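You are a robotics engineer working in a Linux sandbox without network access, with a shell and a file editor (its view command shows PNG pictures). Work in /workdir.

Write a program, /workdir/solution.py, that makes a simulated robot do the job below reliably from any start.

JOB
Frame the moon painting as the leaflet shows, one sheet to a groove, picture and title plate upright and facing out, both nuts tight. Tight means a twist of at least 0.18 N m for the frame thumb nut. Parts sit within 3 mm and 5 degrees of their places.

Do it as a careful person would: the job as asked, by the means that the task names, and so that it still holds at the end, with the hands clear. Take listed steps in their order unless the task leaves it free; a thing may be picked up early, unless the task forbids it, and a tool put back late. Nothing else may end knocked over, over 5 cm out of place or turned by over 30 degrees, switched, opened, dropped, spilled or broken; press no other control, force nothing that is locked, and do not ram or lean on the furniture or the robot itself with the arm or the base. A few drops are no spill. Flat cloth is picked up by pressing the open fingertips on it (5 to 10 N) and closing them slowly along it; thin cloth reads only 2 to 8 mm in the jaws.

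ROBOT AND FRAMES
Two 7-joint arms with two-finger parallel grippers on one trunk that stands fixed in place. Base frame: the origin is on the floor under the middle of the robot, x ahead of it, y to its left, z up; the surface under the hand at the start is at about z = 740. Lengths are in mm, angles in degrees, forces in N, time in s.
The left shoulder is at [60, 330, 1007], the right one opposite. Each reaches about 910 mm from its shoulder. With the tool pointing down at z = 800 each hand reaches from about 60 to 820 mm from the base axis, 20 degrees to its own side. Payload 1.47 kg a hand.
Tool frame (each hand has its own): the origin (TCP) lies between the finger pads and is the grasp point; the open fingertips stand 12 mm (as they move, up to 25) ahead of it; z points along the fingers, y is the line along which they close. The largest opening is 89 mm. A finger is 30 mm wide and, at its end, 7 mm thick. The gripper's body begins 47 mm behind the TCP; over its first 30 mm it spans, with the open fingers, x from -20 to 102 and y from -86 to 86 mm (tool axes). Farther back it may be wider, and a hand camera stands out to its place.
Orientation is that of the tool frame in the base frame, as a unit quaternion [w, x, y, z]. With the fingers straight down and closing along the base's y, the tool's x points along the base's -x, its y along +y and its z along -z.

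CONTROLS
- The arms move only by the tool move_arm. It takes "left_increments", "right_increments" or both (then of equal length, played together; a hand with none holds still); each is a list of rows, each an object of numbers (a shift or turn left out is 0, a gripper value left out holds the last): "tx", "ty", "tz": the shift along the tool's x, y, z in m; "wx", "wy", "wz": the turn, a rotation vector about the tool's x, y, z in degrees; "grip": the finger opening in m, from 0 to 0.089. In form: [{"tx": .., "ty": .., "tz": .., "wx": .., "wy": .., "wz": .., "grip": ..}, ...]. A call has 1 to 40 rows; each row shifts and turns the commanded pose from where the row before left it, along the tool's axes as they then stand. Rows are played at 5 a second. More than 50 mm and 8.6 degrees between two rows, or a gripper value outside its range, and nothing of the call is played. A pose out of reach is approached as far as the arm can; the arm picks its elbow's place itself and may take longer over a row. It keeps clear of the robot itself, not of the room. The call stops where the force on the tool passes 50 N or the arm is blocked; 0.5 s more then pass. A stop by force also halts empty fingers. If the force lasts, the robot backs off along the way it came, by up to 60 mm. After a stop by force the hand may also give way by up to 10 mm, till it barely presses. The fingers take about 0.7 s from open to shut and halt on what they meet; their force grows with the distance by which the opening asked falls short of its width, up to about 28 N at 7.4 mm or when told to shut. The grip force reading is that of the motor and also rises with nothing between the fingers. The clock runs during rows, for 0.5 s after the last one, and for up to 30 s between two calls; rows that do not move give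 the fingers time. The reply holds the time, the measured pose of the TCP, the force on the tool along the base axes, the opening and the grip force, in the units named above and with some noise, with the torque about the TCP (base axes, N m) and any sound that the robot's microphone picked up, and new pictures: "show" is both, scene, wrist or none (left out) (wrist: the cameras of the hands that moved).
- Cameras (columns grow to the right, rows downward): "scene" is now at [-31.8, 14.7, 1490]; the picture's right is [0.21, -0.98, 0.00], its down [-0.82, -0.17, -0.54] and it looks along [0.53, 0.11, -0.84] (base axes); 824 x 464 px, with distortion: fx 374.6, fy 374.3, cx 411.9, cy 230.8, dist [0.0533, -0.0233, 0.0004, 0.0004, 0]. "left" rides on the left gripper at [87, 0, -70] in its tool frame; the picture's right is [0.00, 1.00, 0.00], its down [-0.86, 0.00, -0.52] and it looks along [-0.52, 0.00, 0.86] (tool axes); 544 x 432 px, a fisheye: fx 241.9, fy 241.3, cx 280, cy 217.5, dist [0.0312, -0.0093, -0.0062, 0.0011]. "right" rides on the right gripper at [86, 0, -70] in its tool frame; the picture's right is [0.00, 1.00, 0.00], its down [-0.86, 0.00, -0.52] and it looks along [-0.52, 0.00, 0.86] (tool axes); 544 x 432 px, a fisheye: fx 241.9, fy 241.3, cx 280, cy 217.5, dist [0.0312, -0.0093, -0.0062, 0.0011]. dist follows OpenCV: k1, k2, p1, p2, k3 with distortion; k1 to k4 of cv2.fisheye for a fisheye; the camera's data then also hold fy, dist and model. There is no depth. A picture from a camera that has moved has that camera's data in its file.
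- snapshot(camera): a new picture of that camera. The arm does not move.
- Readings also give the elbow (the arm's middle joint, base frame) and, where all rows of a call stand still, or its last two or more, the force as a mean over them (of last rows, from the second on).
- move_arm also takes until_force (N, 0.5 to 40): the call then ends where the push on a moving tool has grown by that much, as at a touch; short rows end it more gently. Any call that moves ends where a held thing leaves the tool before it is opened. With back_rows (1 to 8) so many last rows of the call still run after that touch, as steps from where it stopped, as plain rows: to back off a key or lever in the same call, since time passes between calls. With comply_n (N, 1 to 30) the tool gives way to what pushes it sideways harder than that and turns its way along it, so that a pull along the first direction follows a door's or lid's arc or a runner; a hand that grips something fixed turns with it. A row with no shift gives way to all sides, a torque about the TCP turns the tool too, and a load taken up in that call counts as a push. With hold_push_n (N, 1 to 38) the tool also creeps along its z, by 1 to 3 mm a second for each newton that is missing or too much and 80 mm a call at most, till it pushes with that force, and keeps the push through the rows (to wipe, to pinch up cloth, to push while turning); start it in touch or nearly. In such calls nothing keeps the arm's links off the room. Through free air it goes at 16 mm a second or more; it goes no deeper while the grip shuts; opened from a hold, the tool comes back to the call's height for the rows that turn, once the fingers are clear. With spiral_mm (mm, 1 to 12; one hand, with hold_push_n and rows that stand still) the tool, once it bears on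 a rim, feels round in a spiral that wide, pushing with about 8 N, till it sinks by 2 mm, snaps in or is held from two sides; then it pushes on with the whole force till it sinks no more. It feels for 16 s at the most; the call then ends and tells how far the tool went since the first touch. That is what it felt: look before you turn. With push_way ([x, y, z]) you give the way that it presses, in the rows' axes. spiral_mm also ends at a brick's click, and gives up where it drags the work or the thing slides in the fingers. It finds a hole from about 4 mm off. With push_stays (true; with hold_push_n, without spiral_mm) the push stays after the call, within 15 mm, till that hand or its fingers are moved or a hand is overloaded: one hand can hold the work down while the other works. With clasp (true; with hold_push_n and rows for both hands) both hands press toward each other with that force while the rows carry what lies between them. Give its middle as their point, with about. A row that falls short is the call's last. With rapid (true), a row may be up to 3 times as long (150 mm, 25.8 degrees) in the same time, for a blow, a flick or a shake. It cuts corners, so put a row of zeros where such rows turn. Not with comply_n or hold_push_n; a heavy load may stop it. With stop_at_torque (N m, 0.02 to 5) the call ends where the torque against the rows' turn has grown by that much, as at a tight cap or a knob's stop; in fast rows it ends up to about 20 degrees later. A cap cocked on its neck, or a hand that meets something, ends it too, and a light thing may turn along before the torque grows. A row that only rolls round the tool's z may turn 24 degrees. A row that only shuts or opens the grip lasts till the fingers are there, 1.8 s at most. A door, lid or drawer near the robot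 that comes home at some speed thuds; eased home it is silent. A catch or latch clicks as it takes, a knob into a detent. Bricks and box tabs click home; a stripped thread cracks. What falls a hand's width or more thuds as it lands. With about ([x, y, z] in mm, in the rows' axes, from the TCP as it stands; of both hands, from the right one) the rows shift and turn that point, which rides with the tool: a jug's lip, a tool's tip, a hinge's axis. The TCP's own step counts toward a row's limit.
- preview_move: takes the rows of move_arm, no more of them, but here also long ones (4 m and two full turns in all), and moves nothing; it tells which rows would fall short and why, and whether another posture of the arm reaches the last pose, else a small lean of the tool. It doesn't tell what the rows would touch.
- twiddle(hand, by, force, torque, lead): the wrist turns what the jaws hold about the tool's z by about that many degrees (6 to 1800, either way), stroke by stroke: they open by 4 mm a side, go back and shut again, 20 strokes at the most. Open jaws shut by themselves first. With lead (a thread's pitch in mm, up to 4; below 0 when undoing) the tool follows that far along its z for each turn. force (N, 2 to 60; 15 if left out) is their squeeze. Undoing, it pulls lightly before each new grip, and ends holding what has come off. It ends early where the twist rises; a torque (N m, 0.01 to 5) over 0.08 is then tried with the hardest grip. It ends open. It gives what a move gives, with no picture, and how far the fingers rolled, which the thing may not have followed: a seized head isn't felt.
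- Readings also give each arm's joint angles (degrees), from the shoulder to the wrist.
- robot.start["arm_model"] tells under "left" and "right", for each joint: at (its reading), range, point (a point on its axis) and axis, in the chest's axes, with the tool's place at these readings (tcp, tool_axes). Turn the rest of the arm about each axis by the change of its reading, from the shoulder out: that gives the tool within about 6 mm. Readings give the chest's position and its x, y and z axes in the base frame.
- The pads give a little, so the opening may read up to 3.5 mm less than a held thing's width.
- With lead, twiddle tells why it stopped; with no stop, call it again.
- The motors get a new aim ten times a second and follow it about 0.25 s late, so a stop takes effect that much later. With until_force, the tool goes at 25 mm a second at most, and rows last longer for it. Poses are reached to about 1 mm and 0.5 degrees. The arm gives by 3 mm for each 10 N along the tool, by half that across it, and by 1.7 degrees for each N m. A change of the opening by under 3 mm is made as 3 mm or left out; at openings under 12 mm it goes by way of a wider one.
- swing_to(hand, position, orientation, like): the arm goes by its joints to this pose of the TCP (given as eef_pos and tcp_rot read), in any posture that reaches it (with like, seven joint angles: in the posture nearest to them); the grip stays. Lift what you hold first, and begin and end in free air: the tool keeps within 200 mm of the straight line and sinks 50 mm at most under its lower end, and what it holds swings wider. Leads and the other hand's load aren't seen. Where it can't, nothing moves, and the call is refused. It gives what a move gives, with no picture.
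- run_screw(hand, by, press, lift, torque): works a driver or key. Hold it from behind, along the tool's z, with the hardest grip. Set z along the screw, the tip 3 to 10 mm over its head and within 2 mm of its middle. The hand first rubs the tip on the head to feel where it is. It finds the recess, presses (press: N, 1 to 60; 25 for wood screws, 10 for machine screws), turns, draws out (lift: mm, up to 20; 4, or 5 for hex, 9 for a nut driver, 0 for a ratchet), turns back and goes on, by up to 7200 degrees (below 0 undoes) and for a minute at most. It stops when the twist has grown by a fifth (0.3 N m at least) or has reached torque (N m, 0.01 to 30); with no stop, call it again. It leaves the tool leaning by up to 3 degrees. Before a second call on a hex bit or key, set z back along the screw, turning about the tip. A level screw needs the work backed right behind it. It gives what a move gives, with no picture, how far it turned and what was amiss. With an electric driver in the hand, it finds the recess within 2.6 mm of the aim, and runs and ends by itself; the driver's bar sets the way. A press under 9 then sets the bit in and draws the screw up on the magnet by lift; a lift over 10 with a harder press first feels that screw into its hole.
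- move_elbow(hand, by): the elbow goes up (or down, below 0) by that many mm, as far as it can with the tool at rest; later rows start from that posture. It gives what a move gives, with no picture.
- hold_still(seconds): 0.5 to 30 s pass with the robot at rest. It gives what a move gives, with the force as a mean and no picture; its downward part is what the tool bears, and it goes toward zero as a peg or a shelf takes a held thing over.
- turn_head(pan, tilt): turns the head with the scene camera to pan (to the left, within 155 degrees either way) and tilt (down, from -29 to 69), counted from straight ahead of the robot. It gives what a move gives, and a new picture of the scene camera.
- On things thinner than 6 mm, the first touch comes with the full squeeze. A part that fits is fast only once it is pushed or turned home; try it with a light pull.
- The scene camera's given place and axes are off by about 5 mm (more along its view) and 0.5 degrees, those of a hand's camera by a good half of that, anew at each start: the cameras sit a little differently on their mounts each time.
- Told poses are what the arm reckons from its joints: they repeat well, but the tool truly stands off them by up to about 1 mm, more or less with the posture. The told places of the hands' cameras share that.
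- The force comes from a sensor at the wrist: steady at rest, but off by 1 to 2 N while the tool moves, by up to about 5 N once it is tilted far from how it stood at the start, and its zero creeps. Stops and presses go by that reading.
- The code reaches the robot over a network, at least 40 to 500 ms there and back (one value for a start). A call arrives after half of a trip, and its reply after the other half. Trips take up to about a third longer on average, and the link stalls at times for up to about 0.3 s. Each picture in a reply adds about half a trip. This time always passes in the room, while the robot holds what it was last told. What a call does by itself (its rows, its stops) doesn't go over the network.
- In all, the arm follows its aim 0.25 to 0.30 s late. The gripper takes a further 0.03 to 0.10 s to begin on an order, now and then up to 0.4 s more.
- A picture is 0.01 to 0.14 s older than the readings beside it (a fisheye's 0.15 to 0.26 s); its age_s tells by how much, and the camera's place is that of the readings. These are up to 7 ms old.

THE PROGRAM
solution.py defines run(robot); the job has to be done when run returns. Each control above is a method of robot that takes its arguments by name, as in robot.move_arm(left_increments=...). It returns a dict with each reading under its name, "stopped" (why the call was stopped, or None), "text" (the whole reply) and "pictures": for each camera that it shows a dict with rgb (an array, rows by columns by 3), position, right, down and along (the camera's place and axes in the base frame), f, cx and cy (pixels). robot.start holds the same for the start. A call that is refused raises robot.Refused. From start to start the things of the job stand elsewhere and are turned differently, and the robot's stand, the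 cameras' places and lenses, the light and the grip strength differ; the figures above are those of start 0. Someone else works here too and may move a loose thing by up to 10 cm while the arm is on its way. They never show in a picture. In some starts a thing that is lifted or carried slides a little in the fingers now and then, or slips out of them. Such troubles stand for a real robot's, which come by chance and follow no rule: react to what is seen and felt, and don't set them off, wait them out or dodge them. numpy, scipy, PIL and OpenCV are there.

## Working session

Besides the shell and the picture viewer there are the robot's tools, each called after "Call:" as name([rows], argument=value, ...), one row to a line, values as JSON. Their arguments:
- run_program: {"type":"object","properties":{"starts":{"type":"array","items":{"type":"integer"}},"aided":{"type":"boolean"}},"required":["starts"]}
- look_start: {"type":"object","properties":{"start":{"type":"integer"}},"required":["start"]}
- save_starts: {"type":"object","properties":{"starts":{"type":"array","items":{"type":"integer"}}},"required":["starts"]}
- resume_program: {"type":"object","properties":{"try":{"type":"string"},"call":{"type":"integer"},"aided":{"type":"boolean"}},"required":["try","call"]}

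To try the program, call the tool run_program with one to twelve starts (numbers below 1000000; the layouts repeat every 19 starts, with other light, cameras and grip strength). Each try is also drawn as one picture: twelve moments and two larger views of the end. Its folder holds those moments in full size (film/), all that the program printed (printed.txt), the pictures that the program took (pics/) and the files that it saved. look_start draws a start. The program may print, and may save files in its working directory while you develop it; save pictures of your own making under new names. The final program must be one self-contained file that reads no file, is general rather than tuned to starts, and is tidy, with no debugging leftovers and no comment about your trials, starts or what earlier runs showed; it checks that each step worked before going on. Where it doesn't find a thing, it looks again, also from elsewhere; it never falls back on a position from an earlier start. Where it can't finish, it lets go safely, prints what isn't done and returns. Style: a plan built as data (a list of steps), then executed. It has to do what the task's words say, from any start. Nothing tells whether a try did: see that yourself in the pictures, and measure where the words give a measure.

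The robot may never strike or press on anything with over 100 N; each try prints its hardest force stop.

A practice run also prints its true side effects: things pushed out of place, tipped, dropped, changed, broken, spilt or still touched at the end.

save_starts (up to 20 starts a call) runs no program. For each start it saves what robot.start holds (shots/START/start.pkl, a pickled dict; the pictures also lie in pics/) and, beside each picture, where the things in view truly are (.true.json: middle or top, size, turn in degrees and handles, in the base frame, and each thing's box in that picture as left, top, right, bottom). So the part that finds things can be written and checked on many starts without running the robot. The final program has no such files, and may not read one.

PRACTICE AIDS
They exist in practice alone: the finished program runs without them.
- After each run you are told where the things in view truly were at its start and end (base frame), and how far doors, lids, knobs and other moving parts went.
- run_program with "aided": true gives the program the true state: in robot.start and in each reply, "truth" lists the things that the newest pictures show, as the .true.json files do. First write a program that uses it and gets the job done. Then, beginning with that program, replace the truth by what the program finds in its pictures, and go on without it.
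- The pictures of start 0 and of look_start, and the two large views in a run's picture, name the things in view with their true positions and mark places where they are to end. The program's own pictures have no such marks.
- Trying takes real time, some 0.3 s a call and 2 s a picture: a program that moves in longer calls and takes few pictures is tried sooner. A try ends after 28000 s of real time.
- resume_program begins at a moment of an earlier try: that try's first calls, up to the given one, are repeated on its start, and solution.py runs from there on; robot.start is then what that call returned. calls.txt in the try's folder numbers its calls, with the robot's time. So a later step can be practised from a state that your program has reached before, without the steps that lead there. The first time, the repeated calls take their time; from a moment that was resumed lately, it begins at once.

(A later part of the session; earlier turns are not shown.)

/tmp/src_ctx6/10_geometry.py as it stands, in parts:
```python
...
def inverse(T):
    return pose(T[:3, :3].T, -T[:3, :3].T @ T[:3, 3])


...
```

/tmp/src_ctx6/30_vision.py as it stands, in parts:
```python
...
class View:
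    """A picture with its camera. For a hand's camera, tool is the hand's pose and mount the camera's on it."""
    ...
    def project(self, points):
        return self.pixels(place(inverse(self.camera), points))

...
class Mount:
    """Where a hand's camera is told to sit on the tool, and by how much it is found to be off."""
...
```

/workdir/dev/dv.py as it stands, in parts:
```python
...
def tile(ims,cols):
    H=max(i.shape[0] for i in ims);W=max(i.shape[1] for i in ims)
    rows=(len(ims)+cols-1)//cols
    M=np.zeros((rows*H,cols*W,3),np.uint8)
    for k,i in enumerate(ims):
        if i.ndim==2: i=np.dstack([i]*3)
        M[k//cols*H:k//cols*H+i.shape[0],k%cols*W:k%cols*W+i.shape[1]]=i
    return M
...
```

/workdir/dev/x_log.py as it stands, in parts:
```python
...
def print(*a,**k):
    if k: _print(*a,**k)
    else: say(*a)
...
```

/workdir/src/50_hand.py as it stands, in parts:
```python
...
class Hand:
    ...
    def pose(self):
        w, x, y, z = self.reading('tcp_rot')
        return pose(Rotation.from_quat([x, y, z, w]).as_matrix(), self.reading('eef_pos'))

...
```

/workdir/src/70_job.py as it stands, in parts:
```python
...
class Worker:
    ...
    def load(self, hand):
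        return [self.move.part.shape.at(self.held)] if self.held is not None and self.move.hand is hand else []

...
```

```bash
cd /workdir && cat src/80_steps* src/90_plan* dev/x_log.py dev/x_slip.py dev/dv.py dev/fake.py dev/lg.sh
```

```text
# ---------------------------------------------------------------- the steps

# Shifts of the aim from one try to the next, across the frame and along it.
RETRIES = ((0, 0), (0, 0), (0.9, 0), (-0.9, 0), (0, 1.2), (0, -1.2), (1.5, 0), (-1.5, 0))
# Those for a nut, along the tool's x and y.
NUT_RETRIES = ((0, 0), (-1.4, 0), (1.4, 0), (-0.7, 1.2), (0.7, -1.2), (-0.7, -1.2), (0.7, 1.2), (-2.6, 0), (2.6, 0))
THREAD = 6.0                        # how far a nut has to be screwed down


class Insert:
    """A step: lower a part onto its seat on the foot.

    hover is the height over the seat at which it is lined up. aside is how far behind that the hand has to be
    for its camera to see the frame past the part.
    """

    def __init__(self, title, name, seat, hover, turns=(0,), aside=0.0):
        self.title, self.name, self.seat = title, name, seat
        self.hover, self.turns, self.aside = hover, turns, aside

    def is_done(self, scene):
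        return scene.fitted(self.seat) is not None

    def attempt(self, worker):
        scene, parts = worker.scene, worker.scene.free(self.name)
        if not parts:
            raise Trouble(f'no {self.name} is to be seen')
        for part in parts:
            if not part.sure:
                worker.inspect(part)
        shape, goals = parts[0].shape, np.array([scene.foot @ self.seat @ turn(Z, yaw) for yaw in self.turns])
        ready = [part for part in parts if part.ready]
        move = worker.choose(ready, FITTING[shape], goals, self.hover, release=24 * (shape is SHEET))
        if move is None:
            worker.set_right(parts[0])
            return
        seat = inverse(scene.foot) @ move.goal
        worker.take(move)
        worker.carry(raised(scene.foot @ shift(self.aside) @ seat, self.hover))
        try:
            self.fit(worker, seat)
        except Slipped:
            if self.height(worker, seat) > self.hover - 8:
                raise
            worker.held = None      # it was on its way in, and may have dropped onto its seat
            worker.withdraw(move.hand)
        else:
            worker.let_go()
        move.part.seat = seat
        scene.move_foot(scene.foot)
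        worker.confirm(move.part, move.hand)

    def fit(self, worker, seat):
        """Try for the seat, with the aim shifted from try to try."""
        hand, shape, felt = worker.move.hand, worker.move.part.shape, 0.0
        for x, y in NUT_RETRIES if shape is NUT else RETRIES:
            self.line_up(worker, seat)
            free = hand.wrench
            if shape is NUT:
                x, y, _ = (inverse(worker.scene.foot) @ hand.pose)[:3, :3] @ (x, y, 0)
            if self.lower(worker, shift(x, felt or y) @ seat):
                return
            if shape is SHEET:
                felt = np.clip(felt - np.clip(self.bearing_point(worker, free) / 50, -1.4, 1.4), -4.2, 4.2)
        hand.move(raised(hand.aim, self.hover - self.height(worker, seat)), 8)
        raise Trouble(f'the {self.name} does not go in')

    def line_up(self, worker, seat):
        """Bring the held part over its seat, by pictures that show both."""
        scene, hand = worker.scene, worker.move.hand
        if self.height(worker, seat) < self.hover - 3:
            hand.move(raised(hand.aim, self.hover - self.height(worker, seat)), 8)
        for tried in range(4):
            wanted = raised(scene.foot @ shift(self.aside) @ seat, self.hover) @ inverse(worker.held)
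            if tried and distance(hand.aim, wanted) < 2.5 and angle(hand.aim, wanted) < 1:
                break
            hand.settle(wanted)
            view = hand.look()
            if not scene.track_foot([view], [box.at(hand.pose) for box in worker.load(hand)], search=True):
                raise Trouble('the frame is not where it was')
            worker.sight_held(view)
        if self.aside:
            hand.settle(raised(scene.foot @ seat, self.hover) @ inverse(worker.held))

    def height(self, worker, seat):
        """How far the held part is above its seat."""
        return (worker.move.hand.pose @ worker.held - worker.scene.foot @ seat)[2, 3]

    def lower(self, worker, seat):
        """Lower the held part to where it can be let go. False if it is stopped before that."""
        hand, shape = worker.move.hand, worker.move.part.shape
        goal, force = worker.scene.foot @ seat @ inverse(worker.held), 3.5
        release, slack = 0.0, 4.0 if shape is RAIL else 2.5
        if shape is SHEET:
            tips = min(box.at(inverse(worker.held)).skin(50)[:, 2].min() for box in finger_boxes(14))
            release = SHEET.high[2] - tips + 2
        for _ in range(4):
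            heights = np.arange(release - 2.5 * (shape is not SHEET), self.height(worker, seat), 3)[::-1]
            hand.follow([raised(goal, height) for height in heights], until_force=force)
            height = self.height(worker, seat)
            if height - release < slack:
                return True
            bottom = seat[2, 3] + height + shape.low[2]
            if shape is PLATE or shape is SHEET and bottom > SIDE_TOP - 8:
                break
            if bottom > ROD_TOP - 14:
                hand.press(8)
                if shape is not NUT and self.height(worker, seat) > height - 1.5:
                    hand.press(6, spiral_mm=2.5)
                if shape is NUT or self.height(worker, seat) < slack:
                    return self.height(worker, seat) < slack
                goal = shift(*0.6 * (hand.pose @ worker.held - goal @ worker.held)[:2, 3]) @ goal
            elif force == 10:
                break
            force = 10
        return False

    def bearing_point(self, worker, free):
        """Where along the frame the held part bears on it. free is the wrench without any touch."""
        hand, foot = worker.move.hand, worker.scene.foot
        for _ in range(5):
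            hand.follow([raised(hand.aim, -0.7)] * 2)
            if (push := hand.wrench - free)[2] > 1.6:
                return 1000 * push[3:] @ foot[:3, 0] / push[2] + (inverse(foot) @ hand.pose)[1, 3]
        return 0.0


class Tighten:
    """A step: screw down the nut that sits on a rod."""

    def __init__(self, title, seat):
        self.title, self.seat = title, seat

    def is_done(self, scene):
        return scene.fitted(self.seat).tight

    def attempt(self, worker):
        nut = worker.scene.fitted(self.seat)
        hand = self.surround(worker, nut)
        for _ in range(5):
            if stopped := hand.call('twiddle', hand=hand.name, by=1300, force=15, torque=0.25, lead=1.0):
                break
        nut.seat = raised(nut.seat, self.seat[2, 3] - nut.seat[2, 3])
        worker.scene.move_foot(worker.scene.foot)
        nut.tight = 'rose to the torque' in stopped
        hand.grip(44)
        hand.move(raised(hand.aim, 35))
        worker.confirm(nut, hand)

    def surround(self, worker, nut):
        """Bring the open fingers of the better placed hand round the nut. Gives that hand."""
        poses = np.array([levelled(nut.pose) @ pointing_down(0, 0, 20.5, yaw) for yaw in range(0, 360, 15)])
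        costs = np.array([hand.effort(raised(poses, 35)) + np.abs(hand.roll(poses)) / 90 for hand in worker.hands])
        number, yaw = np.unravel_index(costs.argmin(), costs.shape)
        hand, goal = worker.hands[number], poses[yaw]
        if not worker.travel(hand, raised(goal, 35)):
            raise Trouble('the nut is out of reach')
        hand.grip(44)
        hand.settle(raised(goal, 20))
        view = hand.look()
        worker.scene.track_foot([view])
        T, fit = locate(NUT.edges, nut.pose, [view], [], (2, 2, 2, 0.1, 0.1, 1))
        goal[:2, 3] = (at_height(T, nut.pose[2, 3], view.eye) if fit.support > 0.5 else nut.pose)[:2, 3]
        hand.follow([raised(goal, height) for height in range(18, -1, -3)], until_force=5)
        return hand


# ---------------------------------------------------------------- the plan

NUT_SEATS = [shift(FRAME_X, y, SIDE_TOP + 14 + 7) for y in (ROD_Y, -ROD_Y)]

PLAN = [
    Insert('left side', 'side', level(FRAME_X, POCKET_Y, FLOOR + 56, -90), hover=145),
    Insert('right side', 'side', level(FRAME_X, -POCKET_Y, FLOOR + 56, 90), hover=145),
    *[Insert(name, name, shift(FRAME_X + x, 0, FOOT_TOP + 52.5), hover=115)
      for name, x in zip(('backing board', 'painting', 'mount', 'pane'), GROOVES)],
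    Insert('top rail', 'rail', shift(FRAME_X, 0, SIDE_TOP + 7), hover=35, turns=(0, 180), aside=55),
    Insert('left nut', 'nut', raised(NUT_SEATS[0], THREAD), hover=16, turns=range(0, 360, 15)),
    Tighten('left nut tight', NUT_SEATS[0]),
    Insert('right nut', 'nut', raised(NUT_SEATS[1], THREAD), hover=16, turns=range(0, 360, 15)),
    Tighten('right nut tight', NUT_SEATS[1]),
    Insert('title plate', 'plate', shift(SLOT_X, 0, FLOOR + 11), hover=16),
]


def execute(plan, worker):
    """Work at the first step that is not done, until none is left. After a trouble, recover first."""
    attempts, upset = dict.fromkeys(plan, 0), False
    while step := next((step for step in plan if not step.is_done(worker.scene)), None):
        attempts[step] += 1
        if attempts[step] > 20:
            raise Trouble(f'the step "{step.title}" keeps failing')
        try:
            if upset:
                worker.recover()
            else:
                step.attempt(worker)
            upset = False
        except Trouble as trouble:
            print(f'{step.title}: {trouble}; looking again.')
            worker.take_note(trouble)
            upset = True


def run(robot):
    worker = Worker(robot)
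    try:
        worker.survey()
        execute(PLAN, worker)
    except Trouble as trouble:
        left = itertools.dropwhile(lambda step: worker.scene and step.is_done(worker.scene), PLAN)
        print(f'Stopped: {trouble}. Not done: {", ".join(step.title for step in left)}.')
    worker.finish()


import pickle, sys, time, traceback
np.set_printoptions(precision=1,suppress=True,linewidth=200)
LOG=open('log.txt','w');ALL=open('all.txt','w');PICS=[];REC=[];CALLS=[0];W=[];T0=time.time()
def log(*a): print('[%d]'%CALLS[0],*a,file=LOG,flush=True)
_print=print
def say(*a): _print(*a); _print('[%d] SAY'%CALLS[0],*a,file=LOG,flush=True)
def print(*a,**k):
    if k: _print(*a,**k)
    else: say(*a)
_call=Hand.call
def call(self,control,**k):
    try: return _call(self,control,**k)
    finally:
        CALLS[0]+=1;r=self.reply;rows=k.get(self.name+'_increments',[])
        _print(CALLS[0],self.name[0],sys._getframe(2).f_code.co_name,sys._getframe(3).f_code.co_name,len(rows),np.round(self.pose[:3,3],1).tolist(),np.round(turn_vector(self.pose@DOWN),2).tolist(),self.reading('joint angles').round().tolist(),file=ALL,flush=True)
        if r.get('stopped') or r.get('sound') or control!='move_arm' or 'until_force' in k or 'hold_push_n' in k or 'stop_at_torque' in k or np.linalg.norm(self.reading('contact_force'))>5 or self.reading('elbow')[2]<1000 or any('grip' in q for q in rows):
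            log('  t%.0f'%r['t'],self.name[0],control[:4],len(rows),' '.join('%s=%s'%(q[:6],k[q]) for q in k if 'increments' not in q and q not in('hand','push_way','position','orientation')),'p',self.pose[:3,3],'F',self.reading('contact_force'),'T',self.reading('wrist_torque').round(2).tolist(),'op',self.opening,'elb %.0f'%self.reading('elbow')[2],(r.get('stopped') or '').replace('the force on the tool changed by as much as was asked','TOUCH').replace(' (left hand)','').replace(' (right hand)','').split('; the commanded')[0][:150],r.get('sound') or '')
Hand.call=call
_look=Hand.look
def look(self):
    v=_look(self);v.n=len(PICS);v.truth=self.reply.get('truth') or [];v.hand=self.name
    PICS.append(dict(hand=self.name,picture=v.picture,opening=v.opening,truth=v.truth,told=self.mount.told,error=self.mount.error.copy(),why=sys._getframe(1).f_code.co_name,t=self.reply['t']));return v
Hand.look=look
SHAPES={'SIDE':SIDE,'RAIL':RAIL,'NUT':NUT,'SHEET':SHEET,'PLATE':PLATE,'FOOT':FOOT}
_locate=locate
def locate(edges,T,views,blockers,spread,reaches=(8,5,3,2,2),pivot=None):
    R,fit=_locate(edges,T,views,blockers,spread,reaches,pivot);who=sys._getframe(1).f_code.co_name
    if who=='track_foot': who='foot/'+sys._getframe(2).f_code.co_name
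    if who not in('pin_down','find_flat') and views:
        name=next((n for n,s in SHAPES.items() if s.edges is edges),'FOOT' if who.startswith('foot') else 'other');d=inverse(T)@R;e=''
        C=R@shift(z=77) if name=='FOOT' else R
        ts=[t for t in getattr(views[-1],'truth',[]) if np.linalg.norm(C[:3,3]-t['centre'])<25 and 'board' not in t['name'][8:] or t['name']=='backing board' and np.linalg.norm(C[:3,3]-t['centre'])<25]
        if ts:
            t=min(ts,key=lambda t:np.linalg.norm(C[:3,3]-t['centre']));e='err %s tilt %.1f/%d'%(C[:3,3]-t['centre'],min(tilt(R),180-tilt(R)),t['tilt'])
        if who=='in_stand' or sys._getframe(2).f_code.co_name=='in_stand': STAND.append((R,fit.support,fit.count,e))
        elif who=='sight_held': HELD.append((R,fit.support,fit.count,e))
        else: log(who,name,'v',[v.n for v in views if hasattr(v,'n')][:3],'sup %.2f n %d'%(fit.support,fit.count),'d',(R-T)[:3,3],'%.1f'%angle(R,T),e)
        REC.append(dict(who=who,name=name,rows=edges.rows if name in('other','FOOT') and edges is not FRAME_EDGES else None,T=T,R=R,views=[getattr(v,'n',-1) for v in views],blockers=[(b.low,b.high,b.T) for b in blockers],spread=spread,reaches=reaches,pivot=pivot,support=fit.support))
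    return R,fit
HELD=[]
_sh=Worker.sight_held
def sight_held(self,view,*a):
    HELD.clear();old=self.held
    try: return _sh(self,view,*a)
    finally:
        R=view.tool@self.held;h=min(HELD,key=lambda h:distance(h[0],R)+angle(h[0],R));d=self.held@inverse(old)
        log('held v',view.n,'sup %.2f n %d x%d'%(h[1],h[2],len(HELD)),'d',(self.held-old)[:3,3],turn_vector(d),h[3])
Worker.sight_held=sight_held
STAND=[]
_is=Scene.in_stand
def in_stand(self,part,views):
    STAND.clear();T,s=_is(self,part,views);h=max(STAND,key=lambda h:h[1])
    log('stand',part.name,[v.n for v in views][:3],'sup',[round(h[1],2) for h in STAND],'d',(T-part.pose)[:3,3],h[3]);return T,s
Scene.in_stand=in_stand
_bp=Insert.bearing_point
def bearing_point(self,w,free):
    r=_bp(self,w,free);log('BEARS %.0f'%r,(w.move.hand.wrench-free).round(2).tolist());return r
Insert.bearing_point=bearing_point
_lo=Insert.lower
def lower(self,w,seat):
    r=_lo(self,w,seat);h=w.move.hand;log('LOWER',self.name,r,'aim',(seat-self.seat)[:2,3],'at',(inverse(w.scene.foot)@h.pose@w.held-self.seat)[:3,3],'turn',turn_vector(h.pose@w.held@inverse(w.scene.foot@seat)));return r
Insert.lower=lower
_take=Worker.take
def take(self,m):
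    log('TAKE',m.part.name,m.hand.name,'lean %.0f>%.0f'%(tilt(m.pick@DOWN),tilt(m.stops[-1]@DOWN)),'slant %.0f op %.0f'%(angle(m.grasp.T,m.grasp.entry),m.grasp.opening),'feels'*m.grasp.feels,'w',m.grasp.width,'cost %.1f'%m.grasp.cost,'at',(inverse(self.scene.board)@m.part.pose)[:3,3],'tilt %.0f'%tilt(m.part.pose),'to',(inverse(self.scene.board)@m.goal)[:3,3],'t%.0f'%tilt(m.goal),'cpu %.0f'%time.process_time());return _take(self,m)
Worker.take=take
_fl=Scene.find_loose
def find_loose(self,views):
    r=_fl(self,views);log('FOUND',[(p.name,(inverse(self.board)@p.pose)[:3,3].round().tolist(),round(float(tilt(p.pose))),bool(p.sure)) for p in self.parts if p.seat is None and p.shape not in(SHEET,PLATE)],'missing',r);return r
Scene.find_loose=find_loose
TN={'backing board':'backing board','painting':'moon painting','mount':'window mount','pane':'acrylic pane','plate':'title plate'}
_ff=Scene.find_flat
def find_flat(self,part,views,scatters=()):
    T0=part.pose;r=_ff(self,part,views,scatters);t=[t for v in views for t in v.truth if t['name']==TN[part.name]]
    log('FLAT',part.name,r,'v',[v.n for v in views],'at',(inverse(self.board)@part.pose)[:3,3],'normal %.0f'%np.degrees(np.arccos(abs(part.pose[2,0]))),'stand'*bool(part.stand),t and 'err %s tilt %.0f/%d'%(part.pose[:3,3]-t[0]['centre'],tilt(part.pose),t[0]['tilt']))
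    REC.append(dict(who='flat',name=part.name,T=T0,R=part.pose,views=[v.n for v in views],found=r));return r
Scene.find_flat=find_flat
_of=Scene.orient_flat
def orient_flat(self,part,views):
    _of(self,part,views);t=[t for v in views for t in v.truth if t['name']==TN[part.name]]
    if part.name in SIGNS: log('ORIENT',part.name,[round(float(SIGNS[part.name][0](v,part.pose,self.board)),2) for v in views if unit(part.pose[:3,3]-v.eye)@part.pose[:3,0]>0.3],'tilt %.0f/%s'%(tilt(part.pose),t and t[0]['tilt']),'facing %.1f'%(part.pose[:3,0]@self.board[:3,0]))
Scene.orient_flat=orient_flat
_ch=Worker.choose
def choose(self,parts,*a,**k):
    m=_ch(self,parts,*a,**k)
    if m is None and parts:
        log('NO MOVE',parts[0].name,len(a[1]));REC.append(dict(who='nomove',name=parts[0].name,views=[],foot=self.scene.foot,parts=[(p.name,p.pose,p.seat,p is parts[0]) for p in self.scene.parts]))
    return m
Worker.choose=choose
_init=Worker.__init__
def init(self,robot): _init(self,robot);W.append(self)
Worker.__init__=init
_run=run
def run(robot):
    try: _run(robot)
    except Exception: _print(traceback.format_exc()[-700:]);log(traceback.format_exc())
    sc=W[0].scene
    for p in PICS:
        p['picture']=dict(p['picture']);p['picture']['rgb']=cv2.imencode('.png',np.ascontiguousarray(p['picture']['rgb']))[1]
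    pickle.dump(dict(pics=PICS,rec=REC,errors={h.name:h.mount.error for h in W[0].hands},board=sc and sc.board,foot=sc and sc.foot,leaflet=sc and sc.leaflet),open('rec.pkl','wb'))
    log('END real %.0f cpu %.0f pics %d'%(time.time()-T0,time.process_time(),len(PICS)))

# dev: make parts fall on their first way to the frame
SLIPS=None
_carry=Worker.carry
def carry(w,goal):
    global SLIPS,RNG
    if SLIPS is None:
        RNG=np.random.default_rng(int(w.robot.start['pictures']['left']['rgb'].sum()))
        SLIPS=pick_slips(RNG);log('SLIPS',SLIPS)
    m,sc=w.move,w.scene;h=m.hand
    if m.part.name in SLIPS and sys._getframe(1).f_code.co_name=='attempt':
        k=SLIPS.pop(m.part.name);w.park(w.other(h))
        legs=next(h.ways(goal@inverse(w.held),gripper_boxes(h.opening)+w.load(h),sc.obstacles(m.part)+sc.grounds(),sc.airspace()))
        poses=[T for leg in legs for T in leg];n=len(legs[0])
        k=int(k*n) if k<1 else n+int((k-1)*len(legs[1]))
        rows=rows_through(h.aim,poses[:k+1]);rows[-1]['grip']=min(h.opening+28,89)/1000
        try: h.play(rows+[{}])
        except Slipped: pass
        h.least_opening=-np.inf;log('DROP',m.part.name,k,n,(inverse(sc.board)@h.pose@w.held)[:3,3])
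        raise Slipped('INJECTED')
    return _carry(w,goal)
Worker.carry=carry
def pick_slips(rng):
    return {n:round(float(rng.uniform(0.2,1.6)),2) for n in ('painting','plate',str(rng.choice(['backing board','mount','pane'])))}
import sys,glob,json,pickle,os
src=''.join(open(f).read() for f in sorted(glob.glob('/workdir/src/*.py')))
exec(compile(src,'src','exec'))
np.set_printoptions(precision=2,suppress=True,linewidth=170)
def loadpic(png):
    d=json.load(open(png.replace('.png','.json')));d['rgb']=cv2.imread(png)[:,:,::-1].copy();return d
def qpose(r,h):
    q=r[h+'_tcp_rot'];return pose(Rotation.from_quat([q[1],q[2],q[3],q[0]]).as_matrix(),r[h+'_eef_pos'])
def tile(ims,cols):
    H=max(i.shape[0] for i in ims);W=max(i.shape[1] for i in ims)
    rows=(len(ims)+cols-1)//cols
    M=np.zeros((rows*H,cols*W,3),np.uint8)
    for k,i in enumerate(ims):
        if i.ndim==2: i=np.dstack([i]*3)
        M[k//cols*H:k//cols*H+i.shape[0],k%cols*W:k%cols*W+i.shape[1]]=i
    return M
def draw(view,terms=(),x=None,sc=2,crop=None,pts=None):
    im=cv2.resize(view.rgb[:,:,::-1],None,fx=sc,fy=sc,interpolation=cv2.INTER_CUBIC)
    for t in terms:
        if t.view is not view: continue
        px=view.pixels(place(t.where(x),t.points));m=t.misses(x)
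        for p,mm,s in zip(px,m,t.strength):
            c=(0,255,0) if abs(mm)<0.9 and s>0.3 else (0,0,255)
            cv2.circle(im,tuple(int(round(a)) for a in (p+0.5)*sc-0.5),1 if sc>1.5 else 0,c,-1)
    if pts is not None:
        for p in view.project(pts): cv2.circle(im,tuple(int(round(a)) for a in (p+0.5)*sc-0.5),1 if sc>1.5 else 0,(255,0,255),-1)
    if crop: im=im[int(crop[1]*sc):int(crop[3]*sc),int(crop[0]*sc):int(crop[2]*sc)]
    return im
def ortho(view,T,ur,vr,sc=10,gr=5,gamma=0.7):
    U,V=np.meshgrid(np.arange(ur[0],ur[1],1/sc),np.arange(vr[0],vr[1],1/sc))
    m=view.project(place(T,np.stack([U,V,0*U],-1))).astype(np.float32)
    im=cv2.remap(view.rgb,m[...,0],m[...,1],cv2.INTER_CUBIC)[:,:,::-1].copy()
    im=(255*(im/255.)**gamma).astype(np.uint8)
    if gr:
        for a in np.arange(np.ceil(ur[0]/gr)*gr,ur[1],gr):
            for b in np.arange(np.ceil(vr[0]/gr)*gr,vr[1],gr):
                cv2.circle(im,(int(round((a-ur[0])*sc)),int(round((b-vr[0])*sc))),1,(0,255,0),-1)
            cv2.putText(im,'%d'%a,(int((a-ur[0])*sc)-6,10),0,0.35,(0,255,255),1)
        for b in np.arange(np.ceil(vr[0]/gr)*gr,vr[1],gr): cv2.putText(im,'%d'%b,(0,int((b-vr[0])*sc)+4),0,0.35,(0,255,255),1)
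    return im
def load_survey(d):
    S=pickle.load(open(d+'/survey.pkl','rb'))
    Ms={}
    for h,T in S['mounts'].items():
        m=Mount.__new__(Mount);m.told=T;m.error=np.eye(4);Ms[h]=m
    V=[View(p,Ms.get(h),o) for h,p,o in S['views']]
    return V,Ms,S['truth']
def tpose(t,dy=90): return level(*t['centre'],t['yaw']+dy)
def named(tr,n): return [t for t in tr if t['name']==n]
def P4(a): return level(a[0],a[1],a[2],a[3])
def edge_offsets(terms,x,minn=20,tol=1.8):
    import collections
    acc=collections.defaultdict(list)
    for t in terms:
        m=t.misses(x);T=t.where(x);base=t.view.pixels(place(T,t.points))
        D=np.stack([((t.view.pixels(place(T,t.points+0.1*e))-base)*t.normals).sum(1)/0.1 for e in np.eye(3)],1)
        for p,mm,dd,s in zip(t.points,m,D,t.strength):
            ax=np.abs(dd).argmin() if np.abs(dd).min()<0.02 else None
            i=np.abs(t.edges.rows[:,:3]-p).sum(1).argmin(); ax=np.abs(t.edges.rows[i,3:6]).argmax()
            if s>.5 and abs(mm)<tol: acc[(getattr(t,'tag',''),'xyz'[ax],tuple(float(round(v,2)) for v in np.delete(p,ax)))].append(np.r_[np.delete(dd,ax),-mm])
    for k in sorted(acc):
        a=np.array(acc[k])
        if len(a)<minn: continue
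        w=np.ones(len(a))
        for it in range(5):
            N=a[:,:2].T@(a[:,:2]*w[:,None])+0.3*np.eye(2);s=np.linalg.solve(N,a[:,:2].T@(w*a[:,2]));r=a[:,:2]@s-a[:,2];w=1/(1+(r/0.5)**2)
        print(k,len(a),'->',np.array(k[2])+s,'+-',0.4*np.sqrt(np.diag(np.linalg.inv(N))),'rms %.2f'%np.median(np.abs(r)))
def layout(s):
    th={}
    for c in ['scene','left','right']:
        for t in json.load(open(f'/workdir/shots/{s%19}/pics/000_{c}.true.json'))['things']: th[(t['name'],tuple(t['centre']))]=t
    return list(th.values())
_ls=load_survey
def load_survey(d):
    V,Ms,_=_ls(d);return V,Ms,layout(int(d.split('start')[1]))
SURVEYS={int(d.split('start')[1]):d for d in sorted(glob.glob('/workdir/runs/02[12]_start*'))}
def calibrated(s,redo=False):
    d=SURVEYS[s];V,Ms,tr=load_survey(d);W=[v for v in V if v.mount]
    if redo or not os.path.exists(d+'/cal.pkl'):
        B0=find_board(W);B,F,sup=calibrate(W,B0)
        pickle.dump((B,F,sup,{k:m.error for k,m in Ms.items()},B0),open(d+'/cal.pkl','wb'))
    B,F,sup,E,B0=pickle.load(open(d+'/cal.pkl','rb'))
    for k in E: Ms[k].error=E[k]
    return dict(V=W,Ms=Ms,tr=tr,B=B,F=F,sup=sup,B0=B0,scene=V[0])
def xyz(T): return np.r_[T[:3,3],heading(T[:3,0])]
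def why(w,part,T,opening,heights):
    poses=[backed_off(T,h) for h in heights];boxes=gripper_boxes(opening);obs=w.scene.obstacles(part)+w.scene.grounds()
    g=np.array([[clearance(poses,[b],[o]).min() for o in obs] for b in boxes]);i,j=np.unravel_index(g.argmin(),g.shape)
    return 'gap %.1f box %d vs %s at %s'%(g.min(),i,(2*obs[j].half).round(),(inverse(w.scene.board)@obs[j].middle)[:3,3].round())
def load_rec(d):
    d=glob.glob('/workdir/runs/'+d+'*')[0] if not os.path.isdir(d) else d
    R=pickle.load(open(d+'/rec.pkl','rb'));Ms={};V=[]
    for n,p in enumerate(R['pics']):
        if p['hand'] not in Ms:
            m=Mount.__new__(Mount);m.told=p['told'];m.error=R['errors'][p['hand']];Ms[p['hand']]=m
        pic=dict(p['picture']);pic['rgb']=cv2.imdecode(pic['rgb'],1)
        v=View(pic,Ms[p['hand']],p['opening']);v.n=n;v.truth=p['truth'];v.why=p['why'];v.t=p['t'];v.hand=p['hand'];V.append(v)
    R['V']=V;return R
from dv import *
import time
class FakeHand(Hand):
    wound_up=False
    def __init__(s,name):
        s.name=name;s.sign=1 if name=='left' else -1;s.shoulder=vec(60,330*s.sign,1007)
        s.rest=shift(*s.shoulder)@pointing_down(220,240*s.sign,90,130*s.sign)
    def can_visit(s,stops): return True
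class Stop(Exception): pass
def fake_worker(sc):
    w=Worker.__new__(Worker);w.hands=[FakeHand('left'),FakeHand('right')];w.held=None;w.scene=sc
    def take(m): raise Stop(m)
    w.take=take;w.inspect=lambda p:None
    return w
def desc(m,B):
    st=np.array(m.stops)
    return '%s w%d op%.0f c%.1f lean %.0f>%.0f sp%.0f roll %.0f>%.0f to %s t%.0f'%(m.hand.name[0],m.grasp.width,m.grasp.opening,m.grasp.cost,tilt(st[1]@DOWN),tilt(st[-1]@DOWN),m.hand.spare_reach(st).min(),m.hand.roll(st[1]),m.hand.roll(st[-1]),(inverse(B)@m.goal)[:3,3].round().astype(int).tolist(),tilt(m.goal))
def chain(w,step,n=5):
    "moves until the step's part is fitted"
    sc=w.scene;out=[]
    for k in range(n):
        try: step.attempt(w)
        except Stop as e: m=e.args[0]
        except Trouble as e: out.append(str(e));return out,False
        out.append(desc(m,sc.board));m.part.pose=m.goal;m.part.stand=sc.stand_of(m.part.shape,m.goal)
        if m.hover==step.hover: m.part.seat=inverse(sc.foot)@m.goal;return out,True
        if m.part.shape is NUT: m.part.pose=laid_flat(NUT,m.goal,sc.board)
        if m.part.shape is SHEET and m.part.name!='painting': sc.orient_flat(m.part,[])
    return out,False
def scene_of(s):
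    f='/workdir/dev/scene_%d.pkl'%s;c=calibrated(s);sc=Scene(c['B']);sc.move_foot(c['F']);sc.find_standing(c['V'],c['scene'])
    if not os.path.exists(f):
        sc.leaflet=find_leaflet(c['V']+[c['scene']],c['B']);sc.find_loose(c['V'])
        pickle.dump((sc.leaflet,[(p.name,p.pose) for p in sc.parts if p.shape not in STANDS]),open(f,'wb'))
    else:
        sc.leaflet,ps=pickle.load(open(f,'rb'));sc.parts+=[Part(n,dict(side=SIDE,rail=RAIL,nut=NUT)[n],T) for n,T in ps]
    return sc
#!/bin/bash
# lg.sh run [from [to]]: short log
awk -v a=${2:-28} -v b=${3:-9999} '{n=substr($1,2)+0; if(n>=a&&n<=b||$1!~/^\[/)print}' /workdir/runs/$1/log.txt | grep -v "move 2  p" | sed -E 's/ +/ /g; s/\[ /[/g; s/ \]/]/g; s/-0\.([] ])/0\1/g; s/ elb [0-9]+//; s/stopped in row/row/' | cut -c1-${W:-150}
```

```bash
cd /workdir && cp -r src /tmp/src_ctx7 && python3 - <<'E'
s=open('dev/dv.py').read()
i=s.index('def load_rec(d):')
s=s[:i]+'''class LazyViews:
    def __init__(s,R): s.R=R;s.Ms={};s.c={}
    def __len__(s): return len(s.R['pics'])
    def __getitem__(s,n):
        if isinstance(n,slice): return [s[i] for i in range(*n.indices(len(s)))]
        if n not in s.c:
            if len(s.c)>40: s.c.pop(next(iter(s.c)))
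            p=s.R['pics'][n]
            if p['hand'] not in s.Ms:
                m=Mount.__new__(Mount);m.told=p['told'];m.error=s.R['errors'][p['hand']];s.Ms[p['hand']]=m
            pic=dict(p['picture']);pic['rgb']=cv2.imdecode(pic['rgb'],1)
            v=View(pic,s.Ms[p['hand']],p['opening']);v.n=n;v.truth=p['truth'];v.why=p['why'];v.t=p['t'];v.hand=p['hand'];s.c[n]=v
        return s.c[n]
def load_rec(d):
    d=glob.glob('/workdir/runs/'+d+'*')[0] if not os.path.isdir(d) else d
    R=pickle.load(open(d+'/rec.pkl','rb'));R['V']=LazyViews(R);return R
'''
open('dev/dv.py','w').write(s)
E
free -m; du -sh runs; df -h /workdir | tail -1; ls -la runs/032_start38 runs/032_start43 | head -30; grep -n "DROP\|SAY\|FLAT\|NO MOVE" runs/032_start38/log.txt | cut -c1-170 | head -50
```

```text
               total        used        free      shared  buff/cache   available
Mem:            3984         248        3831          13          56        3735
Swap:              0           0           0
2.6G	runs
/dev/vda        252G  4.0G   78G   5% /
runs/032_start38:
total 78032
drwxr-xr-x  4 agent agent     4096 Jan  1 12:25 .
drwxr-xr-x 71 agent agent     4096 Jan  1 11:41 ..
-rw-r--r--  1 agent agent    83277 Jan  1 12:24 all.txt
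-rw-r--r--  1 agent agent    36744 Jan  1  1970 calls.txt
drwxr-xr-x  2 agent agent     4096 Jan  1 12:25 film
-rw-r--r--  1 agent agent  1422195 Jan  1  1970 film.png
-rw-r--r--  1 agent agent    37350 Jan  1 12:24 log.txt
drwxr-xr-x  2 agent agent    20480 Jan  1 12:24 pics
-rw-r--r--  1 agent agent     1050 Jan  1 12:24 printed.txt
-rw-r--r--  1 agent agent 78156193 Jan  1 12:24 rec.pkl
-rw-r--r--  1 agent agent   108656 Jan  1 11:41 solution.py

runs/032_start43:
total 173636
drwxr-xr-x  4 agent agent      4096 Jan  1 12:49 .
drwxr-xr-x 71 agent agent      4096 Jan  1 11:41 ..
-rw-r--r--  1 agent agent    161786 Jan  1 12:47 all.txt
-rw-r--r--  1 agent agent     50063 Jan  1  1970 calls.txt
drwxr-xr-x  2 agent agent      4096 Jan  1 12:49 film
-rw-r--r--  1 agent agent   1407104 Jan  1  1970 film.png
-rw-r--r--  1 agent agent     50893 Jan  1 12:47 log.txt
drwxr-xr-x  2 agent agent     36864 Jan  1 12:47 pics
-rw-r--r--  1 agent agent      1206 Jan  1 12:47 printed.txt
-rw-r--r--  1 agent agent 175947690 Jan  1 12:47 rec.pkl
-rw-r--r--  1 agent agent    108656 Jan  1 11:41 solution.py
32:[72] NO MOVE side 1
70:[132] DROP backing board 9 9 [ 58.7 259.2 249.1]
71:[132] SAY backing board: INJECTED; looking again.
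75:[159] FLAT backing board True v [39, 37, 38, 40, 48, 42] at [116.4 244.2   9.8] normal 10  err [0.6 0.1 0.5] tilt 100/100
80:[169] FLAT backing board True v [49, 50, 51] at [115.8 244.6   9.9] normal 10  err [-0.   0.5  0.5] tilt 100/100
95:[197] FLAT backing board True v [54, 55, 56, 57] at [ 58.9 291.7  56.8] normal 90 stand err [-0.4 -0.1  0.5] tilt 0/180
116:[225] DROP painting 3 9 [ -39.4 -289.3  159.5]
117:[225] SAY painting: INJECTED; looking again.
120:[252] FLAT painting True v [73, 71, 74, 72, 68, 76] at [ -44.8 -295.3   57.9] normal 84 stand err [-1.1 -0.   1.6] tilt 174/5
126:[266] FLAT painting True v [77, 78, 79, 80] at [ -44.4 -295.3   57.2] normal 84 stand err [-0.7 -0.1  0.9] tilt 174/5
220:[377] SAY left nut: the nut is not where it was; looking again.
225:[405] NO MOVE nut 24
295:[509] FLAT plate True v [138, 139, 140, 141] at [-114.5 -189.    16. ] normal 88 stand err [ 0.1 -0.5  0.6] tilt 2/0
304:[518] DROP plate 7 6 [-117.3 -133.8  144.6]
305:[518] SAY title plate: INJECTED; looking again.
307:[545] FLAT plate True v [152, 150, 153, 154, 147, 155] at [-221.9 -297.4   -6.8] normal 20  err [ -98.2 -156.   -23.1] tilt 71/11
314:[557] FLAT plate False v [156, 157, 158] at [-221.9 -297.4   -6.8] normal 20  err [ -98.2 -156.   -23.1] tilt 71/11
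315:[557] SAY title plate: the plate is not where it was; looking again.
317:[583] FLAT plate True v [165, 167, 168, 169, 162, 166] at [-223.3 -329.7   -8.7] normal 19  err [ -99.3 -188.3  -25. ] tilt 71/11
321:[591] FLAT plate False v [171, 172] at [-223.3 -329.7   -8.7] normal 19  err [ -99.3 -188.3  -25. ] tilt 71/11
322:[591] SAY title plate: the plate is not where it was; looking again.
324:[617] FLAT plate True v [179, 181, 182, 180, 183, 176] at [-224.5 -328.9  -10.5] normal 16  err [-100.5 -187.5  -26.8] tilt 74/11
328:[625] FLAT plate False v [185, 186] at [-224.5 -328.9  -10.5] normal 16  err [-100.5 -187.5  -26.8] tilt 74/11
329:[625] SAY title plate: the plate is not where it was; looking again.
331:[651] FLAT plate True v [193, 195, 196, 194, 197, 190] at [-223.6 -327.9   -9.3] normal 18  err [ -99.6 -186.5  -25.6] tilt 73/11
334:[656] FLAT plate False v [199] at [-223.6 -327.9   -9.3] normal 18  err [ -99.6 -186.5  -25.6] tilt 73/11
335:[656] SAY title plate: the plate is not where it was; looking again.
337:[681] FLAT plate True v [206, 208, 209, 207, 210, 203] at [-224.2 -312.8  -10. ] normal 17  err [-100.4 -171.4  -26.3] tilt 73/11
340:[686] FLAT plate False v [212] at [-224.2 -312.8  -10. ] normal 17  err [-100.4 -171.4  -26.3] tilt 73/11
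341:[686] SAY title plate: the plate is not where it was; looking again.
343:[711] FLAT plate True v [219, 221, 222, 223, 216, 220] at [-223.9 -327.8   -9.6] normal 17  err [ -99.9 -186.4  -26. ] tilt 73/11
348:[720] FLAT plate False v [225, 226] at [-223.9 -327.8   -9.6] normal 17  err [ -99.9 -186.4  -26. ] tilt 73/11
349:[720] SAY title plate: the plate is not where it was; looking again.
351:[746] FLAT plate True v [233, 235, 236, 234, 237, 230] at [-220.9 -325.2   -4.3] normal 22  err [ -97.  -183.8  -20.7] tilt 69/11
355:[754] FLAT plate False v [239, 240] at [-220.9 -325.2   -4.3] normal 22  err [ -97.  -183.8  -20.7] tilt 69/11
356:[754] SAY title plate: the plate is not where it was; looking again.
357:[755] SAY title plate: the left hand did not get to its pose; looking again.
358:[756] SAY title plate: the left hand did not get to its pose; looking again.
359:[757] SAY title plate: the left hand did not get to its pose; looking again.
360:[758] SAY title plate: the left hand did not get to its pose; looking again.
361:[759] SAY title plate: the left hand did not get to its pose; looking again.
362:[759] SAY Stopped: the step "title plate" keeps failing. Not done: title plate.
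363:[760] SAY While clearing the hands: the left hand did not get to its pose.
```

```bash
cd /workdir/dev && cat > /tmp/a.py <<'E'
import sys;sys.path.insert(0,'/workdir/dev')
from dv import *
ims=[]
for run,ns in (('032_start38',(152,150,153,154)),('032_start43',None)):
    R=load_rec(run);V=R['V']
    if ns is None:
        r=[r for r in R['rec'] if r['who']=='flat' and r['name']=='plate'];print([(q['views'],q['found']) for q in r][:4])
        ns=r[1]['views'][:4]
    for n in ns:
        v=V[n];t=[t for t in v.truth if t['name']=='title plate']
        if not t: print(n,'none');continue
        t=t[0];print(n,t,(inverse(R['board'])@pose(None,t['centre']))[:3,3]) if n==ns[0] else 0
        u=v.project(np.array([t['centre']]))[0];x,y=int(u[0]),int(u[1])
        im=cv2.copyMakeBorder(v.rgb[:,:,::-1],60,60,60,60,0)[y:y+120,x:x+120]
        ims.append(cv2.resize(im,None,fx=2.5,fy=2.5,interpolation=cv2.INTER_CUBIC))
    del R,V
cv2.imwrite('/tmp/m.png',tile(ims,4))
E
python3 /tmp/a.py
```

```text
152 {'name': 'title plate', 'centre': [271.0, -56.0, 768.0], 'size': [60.0, 2.0, 22.0], 'yaw': -88.0, 'tilt': 11, 'foot_top_z': [752.0, 785.0]} [-122.11 -142.42   16.37]
[([321, 322, 323, 324], True), ([331, 335, 336, 337, 333, 332], False), ([331, 343, 335, 336, 337, 333, 347, 349, 348, 332, 345, 330], False), ([331, 343, 335, 336, 355, 337, 333, 347, 349, 348, 359, 332, 361, 345, 330, 338, 360, 344], False)]
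331 {'name': 'title plate', 'centre': [328.0, -7.0, 763.0], 'size': [60.0, 2.0, 22.0], 'yaw': -90.0, 'tilt': 0, 'foot_top_z': [752.0, 774.0]} [-96.11 -96.8   11.38]
```

View /tmp/m.png

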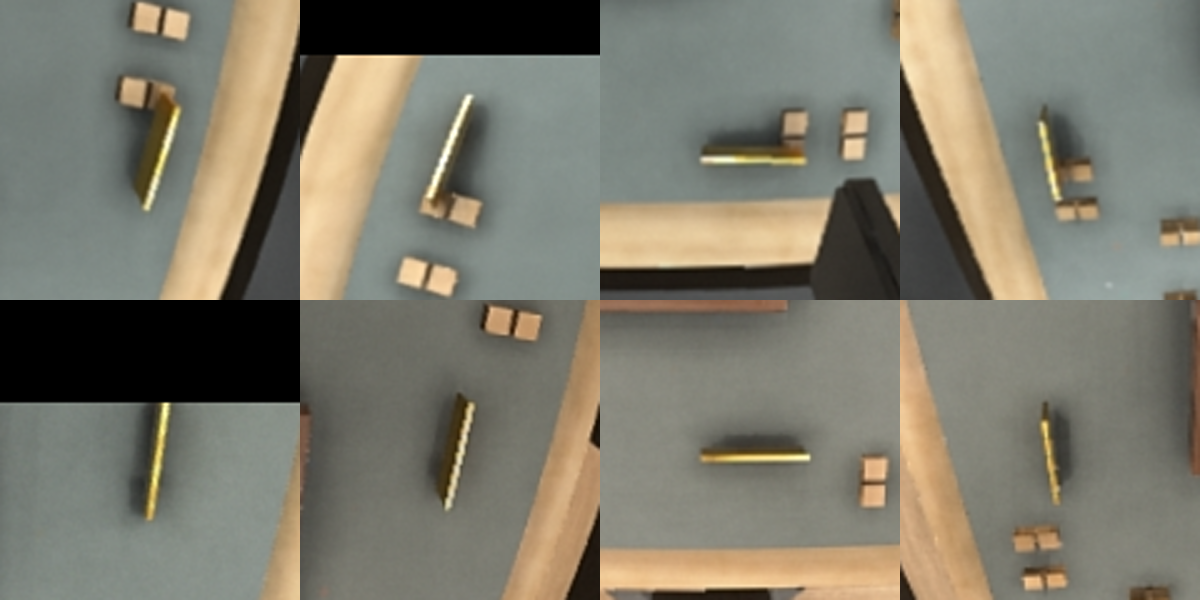

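```bash
cd /workdir && for d in runs/029* runs/030*; do echo "== $d"; grep -h "left the tool\|slipped\|thud" $d/log.txt | sed -E 's/ +/ /g' | cut -c1-190 | head -6; done; sed -n 1,200p dev/t_fallen.py | head -40
```

```text
== runs/029_start10
[155] t361 l move 32 p [390.7 168.1 890.6] F [-0.2 -0.3 -0.1] T [0.03, -0.05, 0.0] op 0.0 elb 1303 stopped in row 5: the held thing left the tool 
[155] SAY top rail: it slipped out of the left hand; looking again.
== runs/029_start11
== runs/029_start3
== runs/029_start9
== runs/030_start38
== runs/030_start39
[65] t190 l move 21 p [ 398.9 86.3 1024.7] F [ 0.1 0. -0.3] T [0.0, 0.02, 0.01] op 0.0 elb 1304 stopped in row 8: the held thing left the tool 
[65] SAY right side: it slipped out of the left hand; looking again.
== runs/030_start40
[304] t962 l move 22 p [ 396.8 -171. 1065.3] F [-0.4 0.1 0.3] T [-0.03, -0.03, 0.01] op 0.0 elb 1221 stopped in row 11: the held thing left the tool 
[304] SAY painting: it slipped out of the left hand; looking again.
== runs/030_start42
[241] t871 r move 2 p [260.5 -31.9 777.5] F [-1.1 -0.4 1.6] T [-0.02, -0.11, -0.03] op 0.0 elb 1301 stopped in row 2: the held thing left the tool 
[241] SAY right nut: it slipped out of the right hand; looking again.
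== runs/030_start43
== runs/030_start44
== runs/030_start46
== runs/030_start50
[78] t234 l move 4 p [446.9 542.1 902.3] F [ 0. 0.1 -0.5] T [-0.03, -0.01, -0.01] op 0.0 elb 1301 stopped in row 4: the held thing left the tool 
[78] SAY backing board: it slipped out of the left hand; looking again.
[117] t342 l move 22 p [446.9 544.2 953.6] F [-0.3 0.2 -0.7] T [-0.07, -0.01, 0.01] op 0.0 elb 1300 stopped in row 3: the held thing left the tool 
[117] SAY backing board: it slipped out of the left hand; looking again.
== runs/030_start53
== runs/030_start54
exec(open('/workdir/dev/dv.py').read())
import time
np.set_printoptions(precision=1)
SH=dict(side=SIDE,rail=RAIL,nut=NUT,plate=PLATE)
GT={};[GT.update(pickle.load(open(f,'rb'))) for f in glob.glob('/workdir/dev/gt_*.pkl')]
def same(shape,A,B):
    c=lambda T: place(T,grid([0],[-1,1],[-1,1]).reshape(4,3)*shape.half)
    return np.linalg.norm(c(A)[:,None]-c(B),axis=2).min(1).max()
for s in map(int,sys.argv[1:]):
    R=load_rec('/workdir/runs/031_start%d'%s);B=R['board'];aft=[r for r in R['rec'] if r['who']=='after'][0];V=R['V'][aft['views'][0]:]
    for r in R['rec']:
        if r['who']!='drop': continue
        shape=SH.get(r['name'],SHEET);t0=time.time();G=GT[s,r['name']]
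        fix=[b.at(B) for b in FIXTURES]
        known=[b.at(R['foot']) for b in (FOOT,*RODS)]+[SH.get(n,SHEET).at(T) for n,T in aft['parts']]+[SH.get(n,SHEET).at(T) for (q,n),T in GT.items() if q==s and n!=r['name']]
        views=nearest_views(V,levelled(r['T'],B[2,3]),6);S=OutlineSearch(views,B,known+fix*(shape is SHEET)+[LEAFLET.at(R['leaflet'])]);out=[]
        for scatter in (25,25,40,40,60,60,90,90):
            poses=S.landings(shape,r['T'],B[2,3],scatter)
            rough=S.climb(shape,poses,np.r_[5,5,5,vec(3,6,5)*(70/shape.half[1])**0.5],8)[1]
            T,fit=locate(shape.edges,rough,views,known+fix,(3,3,3,4,4,4),(4,3,2,2))
            m=S.contrast(shape.outline,T[None],2.0)[0];e=same(shape,T,G)
            out.append(('*' if e<4 else '')+'%.0f:%.0f/%.0f'%(e,100*m,100*fit.support))
        print(s,r['name'][:5],' '.join(out),'%.0fs'%(time.time()-t0),flush=True)
```

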